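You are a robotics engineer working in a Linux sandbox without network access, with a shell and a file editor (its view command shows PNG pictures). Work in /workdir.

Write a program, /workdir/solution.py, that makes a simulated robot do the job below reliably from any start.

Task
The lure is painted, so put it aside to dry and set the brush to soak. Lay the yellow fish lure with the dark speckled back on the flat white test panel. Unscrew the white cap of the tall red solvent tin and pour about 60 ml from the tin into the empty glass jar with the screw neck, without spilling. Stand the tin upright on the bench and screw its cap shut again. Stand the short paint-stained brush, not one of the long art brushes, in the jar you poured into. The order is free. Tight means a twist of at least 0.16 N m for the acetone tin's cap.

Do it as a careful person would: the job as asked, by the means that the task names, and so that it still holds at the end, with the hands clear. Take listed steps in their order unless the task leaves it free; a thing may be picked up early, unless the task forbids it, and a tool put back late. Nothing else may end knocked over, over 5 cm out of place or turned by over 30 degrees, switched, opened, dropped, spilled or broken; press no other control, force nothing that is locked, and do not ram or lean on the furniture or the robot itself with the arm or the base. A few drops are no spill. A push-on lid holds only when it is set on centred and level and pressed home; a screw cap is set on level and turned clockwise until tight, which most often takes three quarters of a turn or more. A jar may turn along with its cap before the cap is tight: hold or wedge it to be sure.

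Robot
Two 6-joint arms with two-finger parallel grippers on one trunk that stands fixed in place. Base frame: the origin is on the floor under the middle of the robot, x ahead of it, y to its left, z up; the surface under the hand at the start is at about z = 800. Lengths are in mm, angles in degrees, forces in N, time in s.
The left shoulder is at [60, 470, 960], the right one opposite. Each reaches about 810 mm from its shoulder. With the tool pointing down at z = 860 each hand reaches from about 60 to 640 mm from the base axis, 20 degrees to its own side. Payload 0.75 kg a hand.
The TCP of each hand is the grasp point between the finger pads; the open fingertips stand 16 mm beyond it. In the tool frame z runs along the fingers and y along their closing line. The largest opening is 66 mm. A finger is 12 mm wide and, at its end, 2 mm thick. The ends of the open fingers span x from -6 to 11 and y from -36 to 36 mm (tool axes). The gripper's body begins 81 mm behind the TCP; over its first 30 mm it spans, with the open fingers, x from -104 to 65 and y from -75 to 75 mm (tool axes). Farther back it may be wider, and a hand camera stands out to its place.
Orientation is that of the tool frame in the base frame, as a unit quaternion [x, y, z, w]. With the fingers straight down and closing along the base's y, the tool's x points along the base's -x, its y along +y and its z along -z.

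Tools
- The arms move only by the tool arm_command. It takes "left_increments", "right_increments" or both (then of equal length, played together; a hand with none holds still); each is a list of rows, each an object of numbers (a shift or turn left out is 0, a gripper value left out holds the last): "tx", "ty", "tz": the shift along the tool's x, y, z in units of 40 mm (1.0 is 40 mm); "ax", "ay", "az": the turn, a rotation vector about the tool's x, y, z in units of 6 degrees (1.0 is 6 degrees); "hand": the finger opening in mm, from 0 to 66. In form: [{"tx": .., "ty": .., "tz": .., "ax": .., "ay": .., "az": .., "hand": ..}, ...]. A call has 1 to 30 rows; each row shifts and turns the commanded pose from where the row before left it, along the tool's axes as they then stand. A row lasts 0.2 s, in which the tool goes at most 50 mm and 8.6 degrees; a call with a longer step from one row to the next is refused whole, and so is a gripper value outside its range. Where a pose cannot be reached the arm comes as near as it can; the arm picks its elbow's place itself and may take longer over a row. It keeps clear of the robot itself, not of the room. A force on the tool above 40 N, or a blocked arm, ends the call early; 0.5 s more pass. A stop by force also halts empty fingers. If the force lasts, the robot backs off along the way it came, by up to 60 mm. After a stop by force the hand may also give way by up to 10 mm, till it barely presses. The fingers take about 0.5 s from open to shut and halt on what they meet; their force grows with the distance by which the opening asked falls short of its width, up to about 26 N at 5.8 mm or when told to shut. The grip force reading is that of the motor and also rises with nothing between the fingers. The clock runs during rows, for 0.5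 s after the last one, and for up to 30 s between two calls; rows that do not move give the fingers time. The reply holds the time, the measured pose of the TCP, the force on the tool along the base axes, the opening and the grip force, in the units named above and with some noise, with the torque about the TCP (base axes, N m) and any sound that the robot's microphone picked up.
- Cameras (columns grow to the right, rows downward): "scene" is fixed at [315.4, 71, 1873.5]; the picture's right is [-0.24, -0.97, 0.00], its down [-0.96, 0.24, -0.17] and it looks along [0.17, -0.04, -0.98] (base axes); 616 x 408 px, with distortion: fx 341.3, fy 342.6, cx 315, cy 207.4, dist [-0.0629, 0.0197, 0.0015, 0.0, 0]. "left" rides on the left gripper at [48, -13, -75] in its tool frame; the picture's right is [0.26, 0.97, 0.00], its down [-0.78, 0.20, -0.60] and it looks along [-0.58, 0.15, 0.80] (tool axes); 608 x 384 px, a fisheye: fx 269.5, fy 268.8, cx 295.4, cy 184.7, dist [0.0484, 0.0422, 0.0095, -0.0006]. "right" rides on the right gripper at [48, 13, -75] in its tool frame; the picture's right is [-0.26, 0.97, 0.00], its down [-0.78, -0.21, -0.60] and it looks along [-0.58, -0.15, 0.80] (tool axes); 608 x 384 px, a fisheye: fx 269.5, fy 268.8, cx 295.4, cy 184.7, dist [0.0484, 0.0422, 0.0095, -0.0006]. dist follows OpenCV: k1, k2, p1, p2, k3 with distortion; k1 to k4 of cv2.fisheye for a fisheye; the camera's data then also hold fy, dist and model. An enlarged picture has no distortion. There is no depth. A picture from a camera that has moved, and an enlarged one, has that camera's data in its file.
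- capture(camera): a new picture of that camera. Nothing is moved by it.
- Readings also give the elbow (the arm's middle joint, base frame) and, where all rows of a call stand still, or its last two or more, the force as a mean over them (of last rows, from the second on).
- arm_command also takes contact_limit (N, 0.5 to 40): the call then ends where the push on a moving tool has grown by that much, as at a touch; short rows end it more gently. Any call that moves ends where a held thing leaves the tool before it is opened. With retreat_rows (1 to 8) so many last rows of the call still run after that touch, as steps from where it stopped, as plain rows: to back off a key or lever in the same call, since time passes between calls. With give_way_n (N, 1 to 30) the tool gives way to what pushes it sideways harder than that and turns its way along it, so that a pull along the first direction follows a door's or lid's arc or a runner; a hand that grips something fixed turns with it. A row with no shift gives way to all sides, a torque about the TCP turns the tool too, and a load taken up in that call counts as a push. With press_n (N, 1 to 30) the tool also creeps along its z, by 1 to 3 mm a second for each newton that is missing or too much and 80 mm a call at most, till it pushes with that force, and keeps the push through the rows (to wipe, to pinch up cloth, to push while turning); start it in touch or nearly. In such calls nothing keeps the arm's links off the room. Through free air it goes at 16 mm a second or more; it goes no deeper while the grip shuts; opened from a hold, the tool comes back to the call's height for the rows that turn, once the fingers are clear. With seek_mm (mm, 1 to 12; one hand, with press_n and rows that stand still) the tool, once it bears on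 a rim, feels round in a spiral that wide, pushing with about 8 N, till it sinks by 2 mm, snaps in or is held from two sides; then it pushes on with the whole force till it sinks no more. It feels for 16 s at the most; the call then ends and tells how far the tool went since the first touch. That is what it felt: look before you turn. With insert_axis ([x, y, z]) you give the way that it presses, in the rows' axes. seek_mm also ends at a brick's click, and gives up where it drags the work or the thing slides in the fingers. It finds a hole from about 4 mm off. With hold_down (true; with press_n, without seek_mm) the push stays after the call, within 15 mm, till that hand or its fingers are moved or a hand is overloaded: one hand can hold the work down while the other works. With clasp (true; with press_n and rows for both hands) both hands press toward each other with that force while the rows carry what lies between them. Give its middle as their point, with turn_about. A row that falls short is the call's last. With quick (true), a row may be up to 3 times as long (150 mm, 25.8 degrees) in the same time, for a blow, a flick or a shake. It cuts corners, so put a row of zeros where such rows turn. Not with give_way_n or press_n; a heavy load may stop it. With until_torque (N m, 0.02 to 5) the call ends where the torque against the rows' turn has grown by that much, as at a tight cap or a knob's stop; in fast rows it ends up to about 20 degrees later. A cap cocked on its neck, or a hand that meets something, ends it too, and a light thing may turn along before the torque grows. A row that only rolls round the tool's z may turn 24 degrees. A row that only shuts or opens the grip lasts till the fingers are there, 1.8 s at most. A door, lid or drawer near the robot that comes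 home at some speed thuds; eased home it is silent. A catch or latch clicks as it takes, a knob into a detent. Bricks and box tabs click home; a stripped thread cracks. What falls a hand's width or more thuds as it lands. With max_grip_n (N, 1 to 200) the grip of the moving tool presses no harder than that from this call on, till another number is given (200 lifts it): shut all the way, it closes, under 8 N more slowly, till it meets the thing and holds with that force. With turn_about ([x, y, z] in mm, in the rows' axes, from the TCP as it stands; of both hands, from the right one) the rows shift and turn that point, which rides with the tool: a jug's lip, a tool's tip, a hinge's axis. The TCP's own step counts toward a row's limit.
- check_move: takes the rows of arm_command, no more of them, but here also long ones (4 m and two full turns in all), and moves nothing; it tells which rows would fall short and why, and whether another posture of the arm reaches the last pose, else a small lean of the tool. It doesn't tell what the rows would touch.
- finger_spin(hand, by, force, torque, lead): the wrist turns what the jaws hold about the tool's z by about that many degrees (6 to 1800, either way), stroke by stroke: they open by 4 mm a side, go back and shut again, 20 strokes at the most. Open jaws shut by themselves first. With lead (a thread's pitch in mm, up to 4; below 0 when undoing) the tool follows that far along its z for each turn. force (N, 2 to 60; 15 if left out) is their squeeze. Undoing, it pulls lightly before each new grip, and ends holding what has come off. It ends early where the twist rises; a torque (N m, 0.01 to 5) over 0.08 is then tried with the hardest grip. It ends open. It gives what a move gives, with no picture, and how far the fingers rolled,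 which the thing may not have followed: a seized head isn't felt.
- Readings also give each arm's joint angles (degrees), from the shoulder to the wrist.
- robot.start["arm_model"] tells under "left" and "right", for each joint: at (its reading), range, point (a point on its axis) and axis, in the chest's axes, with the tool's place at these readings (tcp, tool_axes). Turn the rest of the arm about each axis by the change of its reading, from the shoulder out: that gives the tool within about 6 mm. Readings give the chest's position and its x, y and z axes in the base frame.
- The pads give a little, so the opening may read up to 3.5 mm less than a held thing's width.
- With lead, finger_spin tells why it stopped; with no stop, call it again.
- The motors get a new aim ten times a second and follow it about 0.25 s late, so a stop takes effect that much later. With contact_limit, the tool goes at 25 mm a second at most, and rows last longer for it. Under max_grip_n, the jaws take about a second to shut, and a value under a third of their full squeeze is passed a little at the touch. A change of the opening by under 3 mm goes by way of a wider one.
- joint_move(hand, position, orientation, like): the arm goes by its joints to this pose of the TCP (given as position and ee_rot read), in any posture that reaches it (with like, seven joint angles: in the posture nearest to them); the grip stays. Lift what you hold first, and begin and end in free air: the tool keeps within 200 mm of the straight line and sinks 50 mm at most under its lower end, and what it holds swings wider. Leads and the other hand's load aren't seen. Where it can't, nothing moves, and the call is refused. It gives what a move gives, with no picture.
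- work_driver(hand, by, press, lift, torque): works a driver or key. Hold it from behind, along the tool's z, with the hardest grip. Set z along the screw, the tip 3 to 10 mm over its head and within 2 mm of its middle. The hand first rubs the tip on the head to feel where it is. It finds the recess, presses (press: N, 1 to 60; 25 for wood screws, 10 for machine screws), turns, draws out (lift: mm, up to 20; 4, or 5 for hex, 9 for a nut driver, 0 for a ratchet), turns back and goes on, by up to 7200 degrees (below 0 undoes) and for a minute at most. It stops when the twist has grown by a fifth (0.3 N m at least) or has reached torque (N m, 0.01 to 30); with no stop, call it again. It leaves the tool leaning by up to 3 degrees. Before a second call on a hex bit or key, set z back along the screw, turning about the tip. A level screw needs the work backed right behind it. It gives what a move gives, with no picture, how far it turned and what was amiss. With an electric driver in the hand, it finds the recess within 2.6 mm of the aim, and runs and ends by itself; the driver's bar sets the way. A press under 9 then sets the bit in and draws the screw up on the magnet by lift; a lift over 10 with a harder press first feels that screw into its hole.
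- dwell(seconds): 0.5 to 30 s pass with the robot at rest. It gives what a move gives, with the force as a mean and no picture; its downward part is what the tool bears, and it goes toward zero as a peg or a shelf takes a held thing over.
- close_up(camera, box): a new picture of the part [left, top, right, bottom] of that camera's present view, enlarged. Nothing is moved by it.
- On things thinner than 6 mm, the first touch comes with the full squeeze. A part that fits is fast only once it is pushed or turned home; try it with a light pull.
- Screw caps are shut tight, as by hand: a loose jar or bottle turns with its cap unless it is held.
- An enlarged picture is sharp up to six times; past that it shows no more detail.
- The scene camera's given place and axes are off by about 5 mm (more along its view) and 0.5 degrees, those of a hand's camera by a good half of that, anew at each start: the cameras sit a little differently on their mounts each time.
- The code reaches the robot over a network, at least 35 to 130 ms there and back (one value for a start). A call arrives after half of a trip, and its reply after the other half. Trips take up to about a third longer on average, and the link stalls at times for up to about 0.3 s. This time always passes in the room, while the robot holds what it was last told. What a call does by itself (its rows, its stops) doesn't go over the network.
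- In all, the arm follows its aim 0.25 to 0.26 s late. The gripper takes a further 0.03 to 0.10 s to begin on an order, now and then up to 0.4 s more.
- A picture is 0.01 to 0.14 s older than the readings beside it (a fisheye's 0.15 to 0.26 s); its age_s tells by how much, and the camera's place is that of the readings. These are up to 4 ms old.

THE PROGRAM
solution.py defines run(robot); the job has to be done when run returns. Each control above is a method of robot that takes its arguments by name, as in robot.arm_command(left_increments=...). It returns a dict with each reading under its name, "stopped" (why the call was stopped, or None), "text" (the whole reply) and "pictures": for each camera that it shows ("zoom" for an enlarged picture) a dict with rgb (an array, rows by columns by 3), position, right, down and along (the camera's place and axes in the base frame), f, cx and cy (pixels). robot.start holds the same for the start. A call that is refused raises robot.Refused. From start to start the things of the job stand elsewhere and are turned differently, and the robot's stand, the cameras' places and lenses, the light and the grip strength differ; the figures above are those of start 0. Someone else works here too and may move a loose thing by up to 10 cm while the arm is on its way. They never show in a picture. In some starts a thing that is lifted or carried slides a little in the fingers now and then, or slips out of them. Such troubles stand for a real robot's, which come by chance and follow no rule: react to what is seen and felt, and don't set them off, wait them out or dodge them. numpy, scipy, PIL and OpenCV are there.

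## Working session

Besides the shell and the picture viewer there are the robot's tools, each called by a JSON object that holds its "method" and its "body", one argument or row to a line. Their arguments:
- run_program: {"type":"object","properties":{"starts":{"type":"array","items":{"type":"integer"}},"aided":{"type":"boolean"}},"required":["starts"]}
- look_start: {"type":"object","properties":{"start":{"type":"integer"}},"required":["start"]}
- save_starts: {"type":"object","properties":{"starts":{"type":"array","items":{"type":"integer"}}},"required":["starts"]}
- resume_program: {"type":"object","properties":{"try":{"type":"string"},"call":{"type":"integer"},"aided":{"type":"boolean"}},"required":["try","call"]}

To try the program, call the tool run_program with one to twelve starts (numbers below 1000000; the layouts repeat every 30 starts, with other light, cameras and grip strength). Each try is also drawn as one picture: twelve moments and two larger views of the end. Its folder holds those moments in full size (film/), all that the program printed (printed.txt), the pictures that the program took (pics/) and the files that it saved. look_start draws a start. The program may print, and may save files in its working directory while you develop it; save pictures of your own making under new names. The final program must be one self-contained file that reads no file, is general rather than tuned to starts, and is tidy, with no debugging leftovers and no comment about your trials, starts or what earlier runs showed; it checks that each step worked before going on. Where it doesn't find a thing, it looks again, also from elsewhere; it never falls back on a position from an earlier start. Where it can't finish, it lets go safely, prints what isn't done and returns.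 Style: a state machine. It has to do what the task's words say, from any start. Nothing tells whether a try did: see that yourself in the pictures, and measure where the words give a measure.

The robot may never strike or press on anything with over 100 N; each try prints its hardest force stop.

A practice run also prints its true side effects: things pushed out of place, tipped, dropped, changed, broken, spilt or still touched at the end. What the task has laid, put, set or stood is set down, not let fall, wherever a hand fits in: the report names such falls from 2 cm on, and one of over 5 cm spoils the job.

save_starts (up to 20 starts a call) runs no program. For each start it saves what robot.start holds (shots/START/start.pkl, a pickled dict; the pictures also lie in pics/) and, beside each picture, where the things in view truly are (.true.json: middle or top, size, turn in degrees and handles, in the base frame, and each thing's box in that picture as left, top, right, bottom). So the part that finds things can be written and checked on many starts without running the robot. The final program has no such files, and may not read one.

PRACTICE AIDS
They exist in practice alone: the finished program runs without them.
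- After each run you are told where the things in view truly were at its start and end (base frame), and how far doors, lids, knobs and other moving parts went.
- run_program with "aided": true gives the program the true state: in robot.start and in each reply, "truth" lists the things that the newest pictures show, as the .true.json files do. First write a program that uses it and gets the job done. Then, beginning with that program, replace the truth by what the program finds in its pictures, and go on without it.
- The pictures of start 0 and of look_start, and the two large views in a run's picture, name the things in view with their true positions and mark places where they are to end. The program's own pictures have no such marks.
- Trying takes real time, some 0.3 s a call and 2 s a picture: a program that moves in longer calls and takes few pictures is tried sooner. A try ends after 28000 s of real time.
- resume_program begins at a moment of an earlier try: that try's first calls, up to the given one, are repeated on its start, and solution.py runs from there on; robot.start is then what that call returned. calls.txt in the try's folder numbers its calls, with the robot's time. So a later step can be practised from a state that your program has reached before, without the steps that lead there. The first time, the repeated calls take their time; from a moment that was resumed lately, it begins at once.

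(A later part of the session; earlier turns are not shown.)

View /workdir/view/m.png

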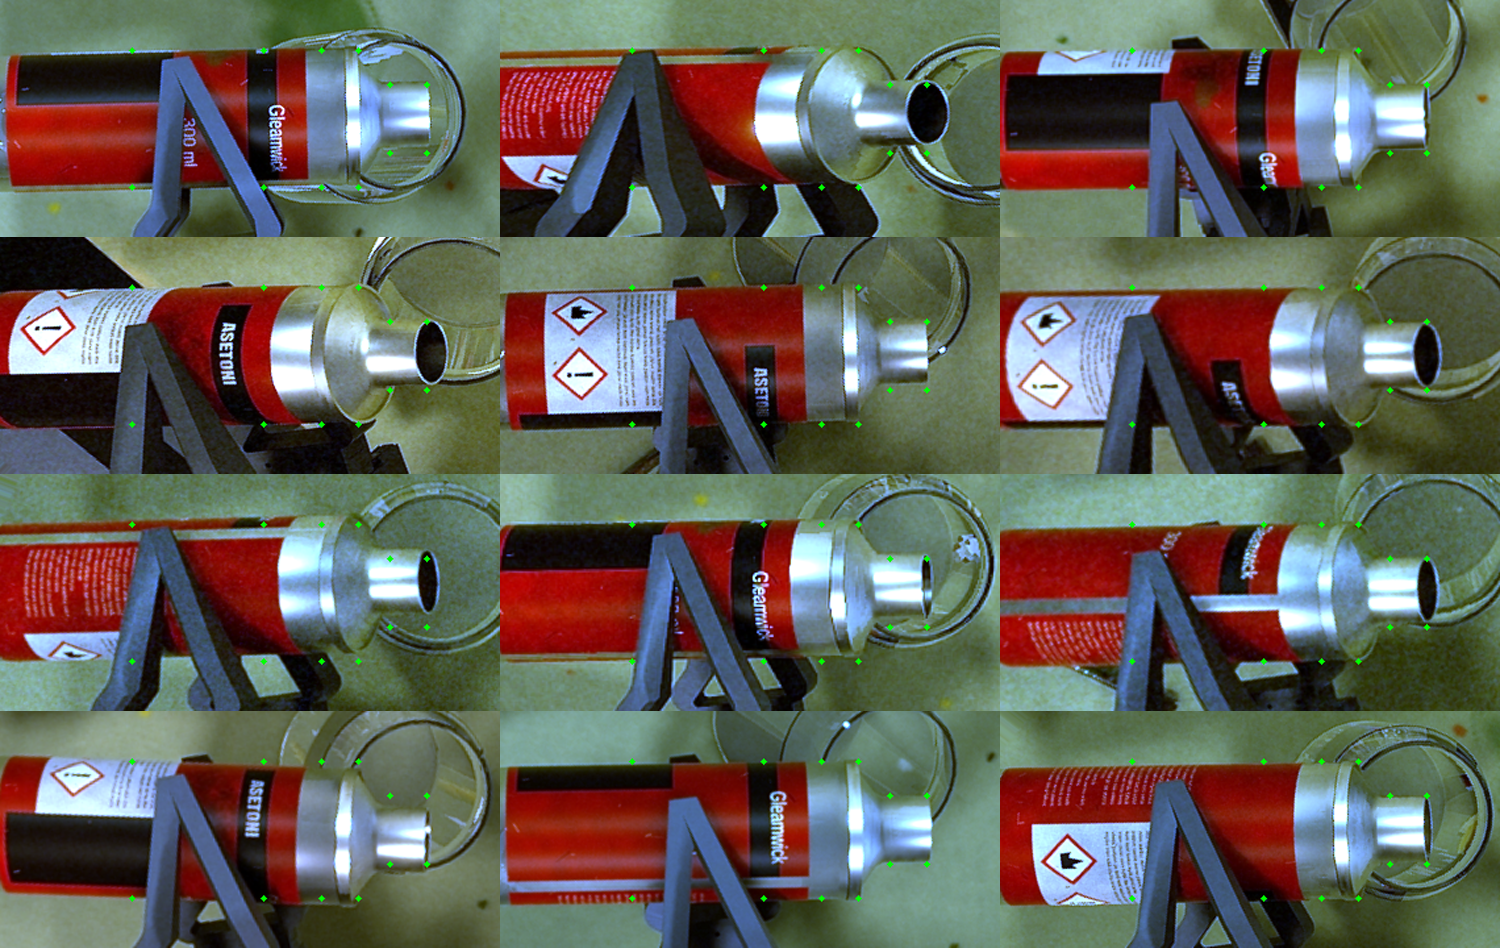

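```bash
cd /workdir && wc -l src/*.py && cat src/00_geometry.py src/10_rig.py
```

```text
  244 src/00_geometry.py
  184 src/10_rig.py
  170 src/15_vision.py
   39 src/16_gauge.py
  242 src/20_arm.py
  131 src/30_space.py
  578 src/40_job.py
 1588 total
"""Put the lure on the test panel, pour solvent into the jar, shut the tin and soak the brush.

Lengths are in mm and angles in degrees; poses are 4 x 4 matrices in the base frame.
"""
from collections import Counter, namedtuple
from contextlib import suppress

import cv2
import numpy as np
from scipy.optimize import least_squares
from scipy.spatial.transform import Rotation

BENCH = 800.0
UP = np.array([0.0, 0.0, 1.0])


class Trouble(Exception):
    """A step did not work out."""


# ---------------------------------------------------------------- geometry

def rot(vector):
    return cv2.Rodrigues(np.radians(np.asarray(vector, float)))[0]


def rotvec(matrix):
    return np.degrees(Rotation.from_matrix(matrix[:3, :3]).as_rotvec())


def pose(position=(0, 0, 0), axes=None):
    T = np.eye(4)
    T[:3, 3] = position
    if axes is not None:
        T[:3, :3] = axes[:3, :3]
    return T


def twist(six):
    return pose(six[:3], rot(six[3:]))


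def untwist(T):
    return np.r_[T[:3, 3], rotvec(T)]


def inverse(T):
    return pose(-T[:3, :3].T @ T[:3, 3], T[:3, :3].T)


def apply(T, points):
    return np.asarray(points, float) @ T[:3, :3].T + T[:3, 3]


def shifted(T, by):
    return pose(T[:3, 3] + by, T)


def between(A, B, share):
    turn = rot(rotvec(A[:3, :3].T @ B[:3, :3]) * share)
    return pose(A[:3, 3] + (B[:3, 3] - A[:3, 3]) * share, A[:3, :3] @ turn)


def norm(v):
    return np.linalg.norm(v, axis=-1)


def unit(v):
    v = np.asarray(v, float)
    return v / (norm(v)[..., None] + 1e-12)


def gap(A, B):
    """Distance and angle between two poses."""
    six = untwist(inverse(A) @ B)
    return norm(six[:3]), norm(six[3:])


def angle(a, b):
    return np.degrees(np.arccos(np.clip(unit(a) @ unit(b), -1, 1)))


def swing(a, b):
    """The least rotation that takes direction a to direction b."""
    return rot(unit(np.cross(a, b)) * angle(a, b))


def heading(yaw):
    yaw = np.radians(yaw)
    return np.stack([np.cos(yaw), np.sin(yaw), np.zeros_like(yaw)], -1)


def bearing(v):
    return np.degrees(np.arctan2(v[1], v[0]))


def at_height(point, z):
    return np.array([point[0], point[1], z], float)


LEVEL = np.array([[0.0, 0, 1], [0, 1, 0], [-1, 0, 0]])


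def aim(yaw, pitch, roll=0.0):
    """Tool axes with the fingers heading to yaw and pitched down; unrolled, the camera is below."""
    return rot([0, 0, yaw]) @ rot([0, pitch, 0]) @ rot([roll, 0, 0]) @ LEVEL


def jacobian(function, x, step=0.01):
    base = function(x)
    return np.stack([(function(x + step * e) - base) / step for e in np.eye(len(x))], -1)


class View:
    """A picture with its lens and the pose T of its camera."""

    def __init__(self, picture):
        axes = np.column_stack([picture["right"], picture["down"], picture["along"]])
        self.rgb = picture["rgb"]
        self.given = pose(picture["position"], Rotation.from_matrix(axes).as_matrix())
        self.T = self.given
        self.f = np.array([picture["f"], picture.get("fy", picture["f"])])
        self.c = np.array([picture["cx"], picture["cy"]])
        self.k = np.array(picture.get("dist", np.zeros(5)), float)
        self.fisheye = picture.get("model") == "fisheye"

    @property
    def eye(self):
        return self.T[:3, 3]

    def project(self, points):
        d, k = apply(inverse(self.T), points), self.k
        if self.fisheye:
            r = np.hypot(d[..., 0], d[..., 1]) + 1e-9
            t = np.minimum(np.arctan2(r, d[..., 2]), 1.6)
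            u = t * t
            xy = d[..., :2] * (t * (1 + u * (k[0] + u * (k[1] + u * (k[2] + u * k[3])))) / r)[..., None]
        else:
            depth = np.maximum(d[..., 2], 1.0)
            x, y = d[..., 0] / depth, d[..., 1] / depth
            u = x * x + y * y
            g = 1 + u * (k[0] + u * (k[1] + u * k[4]))
            xy = np.stack([x * g + 2 * k[2] * x * y + k[3] * (u + 2 * x * x),
                           y * g + 2 * k[3] * x * y + k[2] * (u + 2 * y * y)], -1)
        return xy * self.f + self.c

    def holds(self, pixels):
        """Which of the pixels lie in the picture."""
        inside = ((pixels > 1) & (pixels < np.array(self.rgb.shape[1::-1]) - 2)).all(-1)
        return inside & (norm((pixels - self.c) / self.f) < 1.2) if self.fisheye else inside

    def sample(self, points, image=None):
        """The colours at a 2-D array of points, and which of the points are in view."""
        pixels = self.project(points).astype(np.float32)
        image = self.rgb if image is None else image
        colours = cv2.remap(np.asarray(image, np.float32), pixels, None, cv2.INTER_LINEAR,
                            borderMode=cv2.BORDER_REPLICATE)
        return colours, self.holds(pixels)

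    def slide(self, points, z):
        """Moves points along their lines of sight to the height z."""
        d = np.asarray(points, float) - self.eye
        return self.eye + d * ((z - self.eye[2]) / d[..., 2])[..., None]


def grid(xs, ys, z):
    x, y = np.meshgrid(xs, ys, indexing="ij")
    return np.stack([x, y, np.full(x.shape, float(z))], -1)


def blur(image, sigma, weight=None):
    if weight is None:
        return cv2.GaussianBlur(image, (0, 0), sigma)
    weight = weight.astype(np.float32)
    total = blur(weight, sigma) + 1e-4
    if image.ndim == 3:
        weight, total = weight[..., None], total[..., None]
    return blur(image * weight, sigma) / total


def disc(radius):
    return cv2.getStructuringElement(cv2.MORPH_ELLIPSE, (2 * radius + 1, 2 * radius + 1))


def shrink(mask, radius):
    return cv2.erode(mask.astype(np.uint8), disc(radius), borderValue=0) > 0


def grow(mask, radius):
    return cv2.dilate(mask.astype(np.uint8), disc(radius)) > 0


def vertex(before, peak, after):
    """Offset of the top of the parabola through three equally spaced values."""
    return np.clip(0.5 * (before - after) / np.minimum(before - 2 * peak + after, -1e-9), -1, 1)


class Chain:
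    """Kinematics of one arm: waist, shoulder, elbow and a roll-pitch-roll wrist."""

    def __init__(self, model, chest):
        points = np.array(model["point"]) + chest
        self.shoulder, elbow, wrist = points[1], points[3], points[5]
        self.upper, self.fore = norm(elbow - self.shoulder), norm(wrist - elbow)
        self.hand = norm(np.array(model["tcp"]) + chest - wrist)
        self.crook = 11.23
        self.sign = np.sign(model["axis"][0][2])
        self.limits = np.delete(np.array(model["range"]), 2, 0)

    def frames(self, q):
        """Elbow, wrist and tool pose."""
        R = rot([0, 0, self.sign * q[0]])
        elbow = self.shoulder + R @ rot([0, q[1] + self.crook, 0])[:, 2] * self.upper
        R = R @ rot([0, q[1] + q[2] - 90, 0])
        wrist = elbow + R[:, 0] * self.fore
        R = R @ rot([self.sign * q[3], 0, 0]) @ rot([0, q[4], 0]) @ rot([self.sign * q[5], 0, 0]) @ LEVEL
        return elbow, wrist, pose(wrist + R[:, 2] * self.hand, R)

    def forward(self, q):
        return self.frames(q)[2]

    def solve(self, T, near=None):
        """The joint angles for a tool pose, with the wrist nearest to near; None if too far off."""
        w = T[:3, 3] - T[:3, 2] * self.hand - self.shoulder
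        a, b, d = self.upper, self.fore, norm(w)
        if not 100 < d < a + b - 1:
            return None
        rise = np.degrees(np.arcsin(w[2] / d))
        lean = 90 - rise - np.degrees(np.arccos((a * a + d * d - b * b) / (2 * a * d))) - self.crook
        dip = np.degrees(np.arccos((b * b + d * d - a * a) / (2 * b * d))) - rise
        M = (rot([0, 0, bearing(w)]) @ rot([0, dip, 0])).T @ T[:3, :3] @ LEVEL.T
        options = []
        for s in (1, -1):
            wrist = np.degrees([self.sign * np.arctan2(s * M[1, 0], -s * M[2, 0]),
                                s * np.arccos(np.clip(M[0, 0], -1, 1)),
                                self.sign * np.arctan2(s * M[0, 1], s * M[0, 2])])
            options.append(np.r_[self.sign * bearing(w), lean, dip + 90 - lean, wrist])
        return min(options, key=lambda q: abs(q[3]) if near is None else abs(q - near).sum())

    def easy(self, q):
        """Whether a posture keeps off the joints' ends and off the stretched elbow."""
        if q is None:
            return False
        return bool((q > self.limits[:, 0] + 3).all() and (q < self.limits[:, 1] - 3).all() and 48 < q[2] < 158)
# ---------------------------------------------------------------- self-calibration

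def texture(colours, seen):
    """Fine detail of a picture, free of its brightness and colour cast."""
    level = np.log(colours + 12)
    detail = (blur(level, 1.1, seen) - blur(level, 3.2, seen)) * seen[..., None]
    return detail / np.sqrt(1 + (detail ** 2).sum(-1, keepdims=True) / 0.12 ** 2)


def robot_mask(rgb):
    """The broad dark parts of a hand camera's picture: fingers, arms and the floor."""
    red = blur(rgb[..., 0], 1.5)
    dark = (red < 0.45 * np.percentile(red, 80)).astype(np.uint8)
    return grow(cv2.morphologyEx(dark, cv2.MORPH_OPEN, np.ones((13, 13))), 4)


class BenchMap:
    """The bench top as the scene camera sees it, for matching the hand cameras' pictures."""

    STEP, PATCH = 1.25, 8

    def __init__(self, views):
        self.given = views[0].given
        self.cells = grid(np.arange(200, 900, self.STEP), np.arange(-620, 620, self.STEP), BENCH)
        self.detail = np.zeros(self.cells.shape, np.float32)
        for view in views:
            colours, seen = view.sample(self.cells)
            inner = shrink(seen, 2)
            self.detail[inner] = texture(colours, seen)[inner]

    def world(self, cells, error):
        """Where cells of the map truly lie, given the error of the scene camera's pose."""
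        T = self.given @ twist(error)
        d = (cells - self.given[:3, 3]) @ (self.given[:3, :3] @ T[:3, :3].T)
        return T[:3, 3] + d * ((BENCH - T[2, 3]) / d[..., 2])[..., None]

    def matches(self, view, error, doubt, choices):
        """Pairs of a ray of the view and a cell that looks alike, within doubt degrees of it."""
        h, height = self.PATCH, view.eye[2] - BENCH
        coarse = self.world(self.cells[::8, ::8], error)
        sharp = norm(coarse - view.eye) ** 2 < 6 * height * view.f[0]
        rows, columns = np.nonzero(sharp & view.holds(view.project(coarse)))
        if len(rows) < 20:
            return np.zeros((0, 3)), np.zeros((0, 3))
        top, left = 8 * rows.min(), 8 * columns.min()
        points = self.world(self.cells[top:8 * rows.max() + 8, left:8 * columns.max() + 8], error)
        layers, seen = view.sample(points, np.dstack([view.rgb, robot_mask(view.rgb)]))
        spread = norm(points - view.eye) ** 2 / height
        seen &= (layers[..., 3] < 0.1) & (spread < 6 * view.f[0])
        detail = texture(layers[..., :3], seen)
        corner = sum(cv2.cornerMinEigenVal(detail[..., c].copy(), 7) for c in range(3)) * shrink(seen, 5)
        corner *= shrink(np.ones_like(seen), h + 1)
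        spots = np.argwhere((corner == cv2.dilate(corner, np.ones((13, 13)))) & (corner > 0))
        rays, cells, used = [], [], {}
        for i, j in spots[np.argsort(-corner[spots[:, 0], spots[:, 1]])]:
            block = (i // 50, j // 50)
            used[block] = used.get(block, 0) + 1
            if used[block] > 4:
                continue
            reach = int(min(90, 6 + np.radians(doubt) * spread[i, j]) / self.STEP) + h
            a, b = max(0, top + i - reach), max(0, left + j - reach)
            S = cv2.matchTemplate(self.detail[a:top + i + reach + 1, b:left + j + reach + 1],
                                  detail[i - h:i + h + 1, j - h:j + h + 1], cv2.TM_CCORR_NORMED)
            peaks = np.argwhere(((S == cv2.dilate(S, np.ones((5, 5)))) & (S > 0.6))[1:-1, 1:-1]) + 1
            for y, x in peaks[np.argsort(-S[peaks[:, 0], peaks[:, 1]])[:choices]]:
                fine = [vertex(*S[y - 1:y + 2, x]), vertex(*S[y, x - 1:x + 2]), 0]
                rays.append(unit(apply(inverse(view.T), points[i, j])))
                cells.append(self.cells[a + h + y, b + h + x] + self.STEP * np.array(fine))
        return np.reshape(rays, (-1, 3)), np.reshape(cells, (-1, 3))


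def likely_turns(rays, targets, count):
    """The small rotations that bring most rays onto their targets."""
    a, b = np.random.default_rng(0).integers(len(rays), size=(2, 20000))
    span = norm(rays[a] - rays[b])
    good = np.nonzero((span > 0.25) & (abs(span - norm(targets[a] - targets[b])) < 0.05 * span))[0][:3000]

    def frames(v):
        x, y = unit(v[a[good]] + v[b[good]]), unit(v[a[good]] - v[b[good]])
        return np.stack([x, y, np.cross(x, y)], -1)

    turns = frames(targets) @ frames(rays).transpose(0, 2, 1)
    turns = turns[np.trace(turns, axis1=1, axis2=2) > 1 + 2 * np.cos(np.radians(12))]
    cosines = turns.reshape(-1, 9) @ (targets[:, :, None] * rays[:, None, :]).reshape(-1, 9).T
    votes = np.exp((cosines - 1) / np.radians(0.8) ** 2).sum(1)
    return turns[np.argsort(-votes)[:count]]


class Rig:
    """A Kalman filter for what the readings get wrong.

    It holds the error of the scene camera's pose and, for each arm, the joints' zero errors, their
    present play and the error of the camera's mount. It learns from the marks on the bench that both
    the scene camera and a hand camera see.
    """

    SCENE = [5, 5, 8, 0.5, 0.5, 0.5]
    ZERO = [0.8, 0.6, 0.8, 3, 3, 3]
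    PLAY = [0.15, 0.12, 0.15, 0.25, 0.2, 0.25]
    MOUNT = [2.5, 2.5, 4, 0.25, 0.25, 0.25]
    FIRST = {"left": 6, "right": 24}

    def __init__(self, chains):
        self.chains = chains
        self.x = np.zeros(42)
        self.P = np.diag(np.array(self.SCENE + 2 * (self.ZERO + self.PLAY + self.MOUNT)) ** 2)
        self.map = None

    def offsets(self, side, x=None):
        x = (self.x if x is None else x)[self.FIRST[side]:]
        return x[:6] + x[6:12]

    def tool(self, side, q, read, x=None):
        """The true pose of something on the hand, from its pose by the readings."""
        chain = self.chains[side]
        return chain.forward(q + self.offsets(side, x)) @ inverse(chain.forward(q)) @ read

    def camera(self, side, q, view, x=None):
        x = self.x if x is None else x
        if side == "scene":
            return view.given @ twist(x[:6])
        return self.tool(side, q, view.given, x) @ twist(x[self.FIRST[side] + 12:][:6])

    def moved(self, side, turned):
        """The play of a joint is forgotten as it turns."""
        play = self.FIRST[side] + 6 + np.arange(6)
        keep = np.ones(42)
        keep[play] = np.exp(-abs(turned) / 40 - abs(turned).max() / 200)
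        self.x, self.P = self.x * keep, self.P * np.outer(keep, keep)
        self.P[play, play] += (1 - keep[play] ** 2) * np.square(self.PLAY)

    def _fit(self, side, q, view, rays, cells, x, scales, weights=None):
        """Robust Gauss-Newton steps from x; gives the state, its information and the rays' misses."""
        prior = np.linalg.inv(self.P)
        part = np.r_[0:6, self.FIRST[side] + np.arange(18)]

        def predicted(values):
            full = x.copy()
            full[part] = values
            return unit(apply(inverse(self.camera(side, q, view, full)), self.map.world(cells, full[:6])))

        J = np.zeros((len(rays), 3, 42))
        J[..., part] = jacobian(predicted, x[part])
        for scale in scales:
            miss = rays - predicted(x[part])
            if weights is None:
                weights = 1 / (1 + (np.degrees(norm(miss)) / scale) ** 2) ** 2
            weighted = (J * weights[:, None, None]).reshape(-1, 42) / np.radians(scale) ** 2
            information = prior + weighted.T @ J.reshape(-1, 42)
            x = x + np.linalg.solve(information, weighted.T @ miss.ravel() + prior @ (self.x - x))
            weights = None
        return x, information, np.degrees(norm(rays - predicted(x[part])))

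    def doubt(self, side, q, view):
        """Standard error of the direction in which a hand camera looks."""
        back = inverse(self.camera(side, q, view))
        J = jacobian(lambda x: rotvec(back @ self.camera(side, q, view, x)), self.x)
        return np.sqrt(np.trace(J @ self.P @ J.T))

    def learn(self, side, q, view):
        """Takes in a hand camera's picture; gives the number of marks matched, 0 if too few."""
        x, doubt = self.x, self.doubt(side, q, view)
        view.T = self.camera(side, q, view)
        if doubt > 1.0:
            rays, cells = self.map.matches(view, x[:6], min(8.0, 1 + 2.5 * doubt), 3)
            if len(rays) < 20:
                return 0
            targets = unit(apply(inverse(view.T), self.map.world(cells, x[:6])))
            fits = [self._fit(side, q, view, rays, cells, x, [1.2, 1.0, 0.8, 0.6, 0.5, 0.4, 0.3],
                              1.0 * (norm(rays @ turn.T - targets) < np.radians(1.0)))
                    for turn in likely_turns(rays, targets, 8)]
            if not fits:
                return 0
            x = max(fits, key=lambda fit: (fit[2] < 0.3).sum())[0]
            view.T = self.camera(side, q, view, x)
        rays, cells = self.map.matches(view, x[:6], 1.0, 1)
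        count = 0
        if len(rays) >= 12:
            x = self._fit(side, q, view, rays, cells, x, [1.5, 1.0, 0.7, 0.5, 0.4])[0]
            x, information, miss = self._fit(side, q, view, rays, cells, x, [0.3, 0.3, 0.3])
            if (miss < 0.3).sum() >= max(25 if doubt > 1.0 else 10, 0.45 * len(rays)):
                self.x, self.P, count = x, np.linalg.inv(information), int((miss < 0.3).sum())
        view.T = self.camera(side, q, view)
        return count
```

```bash
cd /workdir && cat src/15_vision.py src/16_gauge.py
```

```text
# ---------------------------------------------------------------- finding things
#
# A thing's look is a list of probes. Each probe is a pair of points in the thing's frame whose
# log colours should differ in a given way. The points of a pair move apart with a tolerance.

BRIGHT, RED, BLUE = np.array([[0.3, 0.4, 0.3], [1, -1, 0], [-0.5, -0.5, 1]])
WARM, ANY = np.array([[1.5, -0.5, 0], [0, 0, 0]])


def probes(inside, inward, outside, outward, colour):
    return np.stack(np.broadcast_arrays(inside, inward, outside, outward, colour), -2).astype(float)


def edge(points, normals, colour=ANY):
    return probes(points, -normals, points, normals, colour)


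def stripe(points, normals, half, colour):
    return np.vstack([probes(points, 0, points + s * half * normals, s * normals, colour) for s in (1, -1)])


def patch(inside, outside, colour):
    return probes(inside, 0, outside, 0, colour)


def circle(radius, z, count, first=0.0, span=360.0):
    normals = heading(first + (np.arange(count) + 0.5) * span / count)
    return radius * normals + z * UP, normals


def curve(xs, ys, z, side):
    """Points of a flat curve, with normals to its left (side 1) or right (side -1)."""
    points = np.stack(np.broadcast_arrays(xs, ys, float(z)), -1)
    return points, side * np.cross(UP, unit(np.gradient(points, axis=0)))


def lure_look():
    xs = [-80, -70, -55, -35, -15, 0, 20, 40, 60, 78]
    belly = curve(xs, [-4.5, -10.5, -16.5, -18.5, -19, -18.5, -16.5, -12.5, -9, -5], 10, -1)
    flank = curve(xs, [2.5, 7, 9.5, 12, 12.5, 12, 10, 6, 4, 2.5], 16, 1)
    back = curve(xs, [3, 10.5, 15, 19.5, 22.5, 21.5, 17, 11.5, 8, 5], 10, 1)
    ends = np.array([[-83, -2, 10], [83, 0, 10]]), np.array([[-1.0, 0, 0], [1, 0, 0]])
    return np.vstack([edge(*belly, 3 * WARM), edge(*flank, 5 * RED)[1:-1], edge(*back, 4 * WARM)[:1],
                      edge(*ends, 4 * WARM), edge(*ends, 4 * WARM),
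                      patch(belly[0] - 6 * belly[1], back[0] + 6 * back[1], -4 * BLUE)[1::2]])


def panel_look():
    xs, ys = np.linspace(-44, 44, 6), np.linspace(-32, 32, 6)
    sides = curve(xs, 38, 4, 1), curve(xs, -38, 4, -1), curve(-50.5, ys, 4, 1), curve(50.5, ys, 4, -1)
    return np.vstack([edge(*side, 4 * BRIGHT) for side in sides])


def brush_look():
    handle = curve([-54, -46, -38, -30, -20, -10, 18, 26, 46, 54], 0, 3, 1)
    ends = np.array([[-58.5, 0, 3], [58.5, 0, 3]]), np.array([[-1.0, 0, 0], [1, 0, 0]])
    stain = curve([2, 4, 6, 8], 0, 3, 1)[0]
    bristles = np.array([[x, y, 3] for x in (50, 54) for y in (-3, 3)])
    return np.vstack([stripe(*handle, np.array([[2.5]] * 8 + [[4.5]] * 2), -2.5 * WARM),
                      edge(*ends, -2.5 * WARM), edge(*ends, -2.5 * WARM),
                      patch(stain, stain - [12, 0, 0], 3 * RED), patch(stain, stain + [16, 0, 0], 3 * RED),
                      patch(bristles, bristles * [-1, 1.5, 1], -2.5 * BRIGHT)])


def tin_look():
    return np.vstack([edge(*circle(15.4, 175, 24), 4 * BRIGHT),
                      patch(circle(8, 175, 12)[0], circle(42, 175, 12)[0], 2 * BRIGHT)])


def flanks(radius, heights, distance, colour=ANY):
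    """The outline of an upright cylinder, seen from that distance along its x axis."""
    sides = heading(np.degrees(np.arccos(radius / distance)) * np.array([1, -1]))
    return np.vstack([edge(radius * sides + z * UP, sides, colour) for z in heights])


LOOKS = {
    "lure": (lure_look(), 360), "panel": (panel_look(), 180), "brush": (brush_look(), 360),
    "tin": (tin_look(), 0), "jar": (stripe(*circle(29.4, 100, 32), 0.8, -4 * BRIGHT), 0),
    "cup": (edge(*circle(21, 36, 32), 8 * BLUE + 5 * BRIGHT), 0),
}


# A pose, with the mean score of the worse half of the probes (high if the whole thing shows)
# and that of the better half (high if part of it shows).
Match = namedtuple("Match", "T whole part")


class Sight:
    """Log colours of one or more pictures from one place; later pictures cover earlier ones."""

    def __init__(self, *views):
        self.layers = [(view, np.log(blur(view.rgb.astype(np.float32), 0.7) + 8)) for view in views]
        self.eye = views[0].eye

    def sample(self, points):
        colours, seen = np.zeros(points.shape, np.float32), np.zeros(points.shape[:2], bool)
        for view, image in self.layers[::-1]:
            few = points.reshape(-1, 3)[::1 + points.size // 3001]
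            if view.holds(view.project(few)).any():
                more, inside = view.sample(points, image)
                colours[inside & ~seen] = more[inside & ~seen]
                seen |= inside
            if seen.all():
                break
        return colours, seen

    def scores(self, look, poses, tolerance):
        """How well each probe fits at each pose, from -1 to 1; 0 where it is out of view."""
        local = np.vstack([look[:, 0] + tolerance * look[:, 1], look[:, 2] + tolerance * look[:, 3]])
        colours, seen = self.sample(local @ poses[:, :3, :3].transpose(0, 2, 1) + poses[:, None, :3, 3])
        n = len(look)
        step = colours[:, :n] - colours[:, n:]
        contrast = np.where(look[:, 4].any(-1), (step * look[:, 4]).sum(-1), 2.5 * norm(step))
        return np.tanh(contrast) * (seen[:, :n] & seen[:, n:])

    def fit(self, look, T, spans, tolerances=(2.5, 1.5, 1.0, 0.8), steps=7, trust=0.0):
        """The best match within spans (shifts and turns in the thing's frame) of the pose T.

        A match at the end of a span has to beat one at T by the score trust.
        """
        spans, six, whole, part = np.array(spans, float), np.zeros(6), 0.0, 0.0
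        weights = trust / (spans + 1e-6) ** 2
        for tolerance in tolerances:
            axes = [np.linspace(-span, span, steps) if span else [0.0] for span in spans]
            sixes = six + np.stack(np.meshgrid(*axes), -1).reshape(-1, 6)
            poses = np.tile(np.eye(4), (len(sixes), 1, 1))
            poses[:, :3, 3] = sixes[:, :3]
            poses[:, :3, :3] = Rotation.from_rotvec(np.radians(sixes[:, 3:])).as_matrix()
            scores = self.scores(look, T @ poses, tolerance)
            best = (scores.mean(1) - sixes ** 2 @ weights).argmax()
            worse, better = np.array_split(np.sort(scores[best]), 2)
            six, whole, part = sixes[best], max(whole, worse.mean()), max(part, better.mean())
            spans, steps = spans * 2.7 / (steps - 1), 7
        return Match(T @ twist(six), whole, part)

    def scan(self, look, turn, low, high, count):
        """The likeliest poses of a thing that lies on the bench between the corners low and high."""
        cell, tolerance = (2.0, 4.0) if turn else (1.5, 2.5)
        pairs = np.stack([look[:, 0] + tolerance * look[:, 1], look[:, 2] + tolerance * look[:, 3]], 1)
        pad = int(norm(pairs[..., :2]).max() / cell) + 2
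        xs, ys = (low[k] + cell * np.arange(-pad, (high[k] - low[k]) // cell + pad + 1) for k in (0, 1))
        shape, planes = (len(xs) - 2 * pad, len(ys) - 2 * pad), {}
        for z in set(pairs[:, 0, 2]):
            colours, seen = self.sample(grid(xs, ys, BENCH + z))
            colours = np.where(seen[..., None], colours, blur(colours, 6, seen))
            for colour in set(map(tuple, look[pairs[:, 0, 2] == z, 4])):
                planes[z, colour] = blur(colours @ np.float32(colour), 0.6 if turn else 0.4)
        best, best_yaw = np.full(shape, -np.inf), np.zeros(shape)
        for yaw in np.arange(0, max(turn, 1), 7.5):
            total = np.zeros(shape, np.float32)
            offsets = np.round((pairs @ rot([0, 0, yaw]).T)[..., :2] / cell).astype(int) + pad
            for ((i, j), (k, m)), z, colour in zip(offsets, pairs[:, 0, 2], look[:, 4]):
                plane = planes[z, tuple(colour)]
                step = plane[i:i + shape[0], j:j + shape[1]] - plane[k:k + shape[0], m:m + shape[1]]
                total += np.clip(step, -1, 1, out=step)
            best_yaw[total > best] = yaw
            best = np.maximum(best, total)
        peaks = np.argwhere(best == cv2.dilate(best, np.ones((15, 15))))
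        peaks = peaks[np.argsort(-best[peaks[:, 0], peaks[:, 1]])[:count]]
        return [pose([xs[i + pad], ys[j + pad], BENCH], rot([0, 0, best_yaw[i, j]])) for i, j in peaks]

    def search(self, name, low, high, count=5):
        """Matches of the named thing, the best first."""
        look, turn = LOOKS[name]
        found = []
        for T in self.scan(look, turn, low, high, count):
            ways = [T, T @ twist([0, 0, 0, 0, 0, 180])] if turn == 360 else [T]
            spans = [6, 4, 0, 0, 0, 6] if turn else [2, 2, 0, 0, 0, 0]
            found.append(max((self.fit(look, way, spans) for way in ways), key=lambda match: match.whole))
        return sorted(found, key=lambda match: -match.whole)
class Gauge:
    """Reads the depth of the clear liquid from the side, against a picture taken before the pour."""

    FLOOR, BORE, CELL = 3.5, 33.5, 0.25
    ML_PER_MM = np.pi * BORE ** 2 / 1000

    def __init__(self, sight, foot):
        toward = sight.eye - foot
        look = np.vstack([flanks(36, range(8, 70, 5), norm(toward[:2])),
                          edge(circle(self.BORE, self.FLOOR, 12, 120, 120)[0], UP),
                          edge(circle(35, 0.5, 12, -50, 100)[0], UP)])
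        self.match = sight.fit(look, pose(foot, rot([0, 0, bearing(toward)])), [0, 9, 5, 0, 0, 0],
                               (1.0, 0.7, 0.5), 19)
        self.T = self.match.T
        self.eye = apply(inverse(self.T), sight.eye)
        y, z = np.meshgrid(np.arange(-48, 48, self.CELL), np.arange(72, -20, -self.CELL))
        self.plane = apply(self.T, np.stack([0 * y, y, z], -1))
        self.before = sight.sample(self.plane)[0]

    def along(self, image, arc, heights):
        """The image's values along an arc round the jar's axis, for each height."""
        d = arc + heights[:, None, None] * UP - self.eye
        points = self.eye - d * (self.eye[0] / d[..., :1])
        pixels = np.stack([points[..., 1] + 48, 72 - points[..., 2]], -1) / self.CELL
        return cv2.remap(image, pixels.astype(np.float32), None, cv2.INTER_LINEAR)

    def read(self, sight):
        """The ml in the jar, 0 if no new surface shows, and how like the first picture this one is."""
        now = sight.sample(self.plane)[0]
        details = [blur(image, 1) - blur(image, 5) for image in (now, self.before)]
        _, likeness, _, at = cv2.minMaxLoc(cv2.matchTemplate(details[0], details[1][16:-16, 16:-16], cv2.TM_CCORR_NORMED))
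        now = np.roll(now, (16 - at[1], 16 - at[0]), (0, 1))
        greyer = np.tanh(blur((now - self.before) @ np.float32(BLUE), 2) / 0.2)
        rise = np.roll(blur(greyer, 3), 7, 0) - np.roll(blur(greyer, 3), -7, 0)
        heights = np.arange(self.FLOOR, 55, 0.1)
        far, near = (self.along(rise, circle(self.BORE, 0, 40, first, 130)[0], heights).mean(1) for first in (115, -65))
        scores = near - 2 * far
        self.dbg = scores, now - self.before
        return (self.ML_PER_MM * (heights[scores.argmax()] - self.FLOOR) if scores.max() > 0.7 else 0.0), likeness
```

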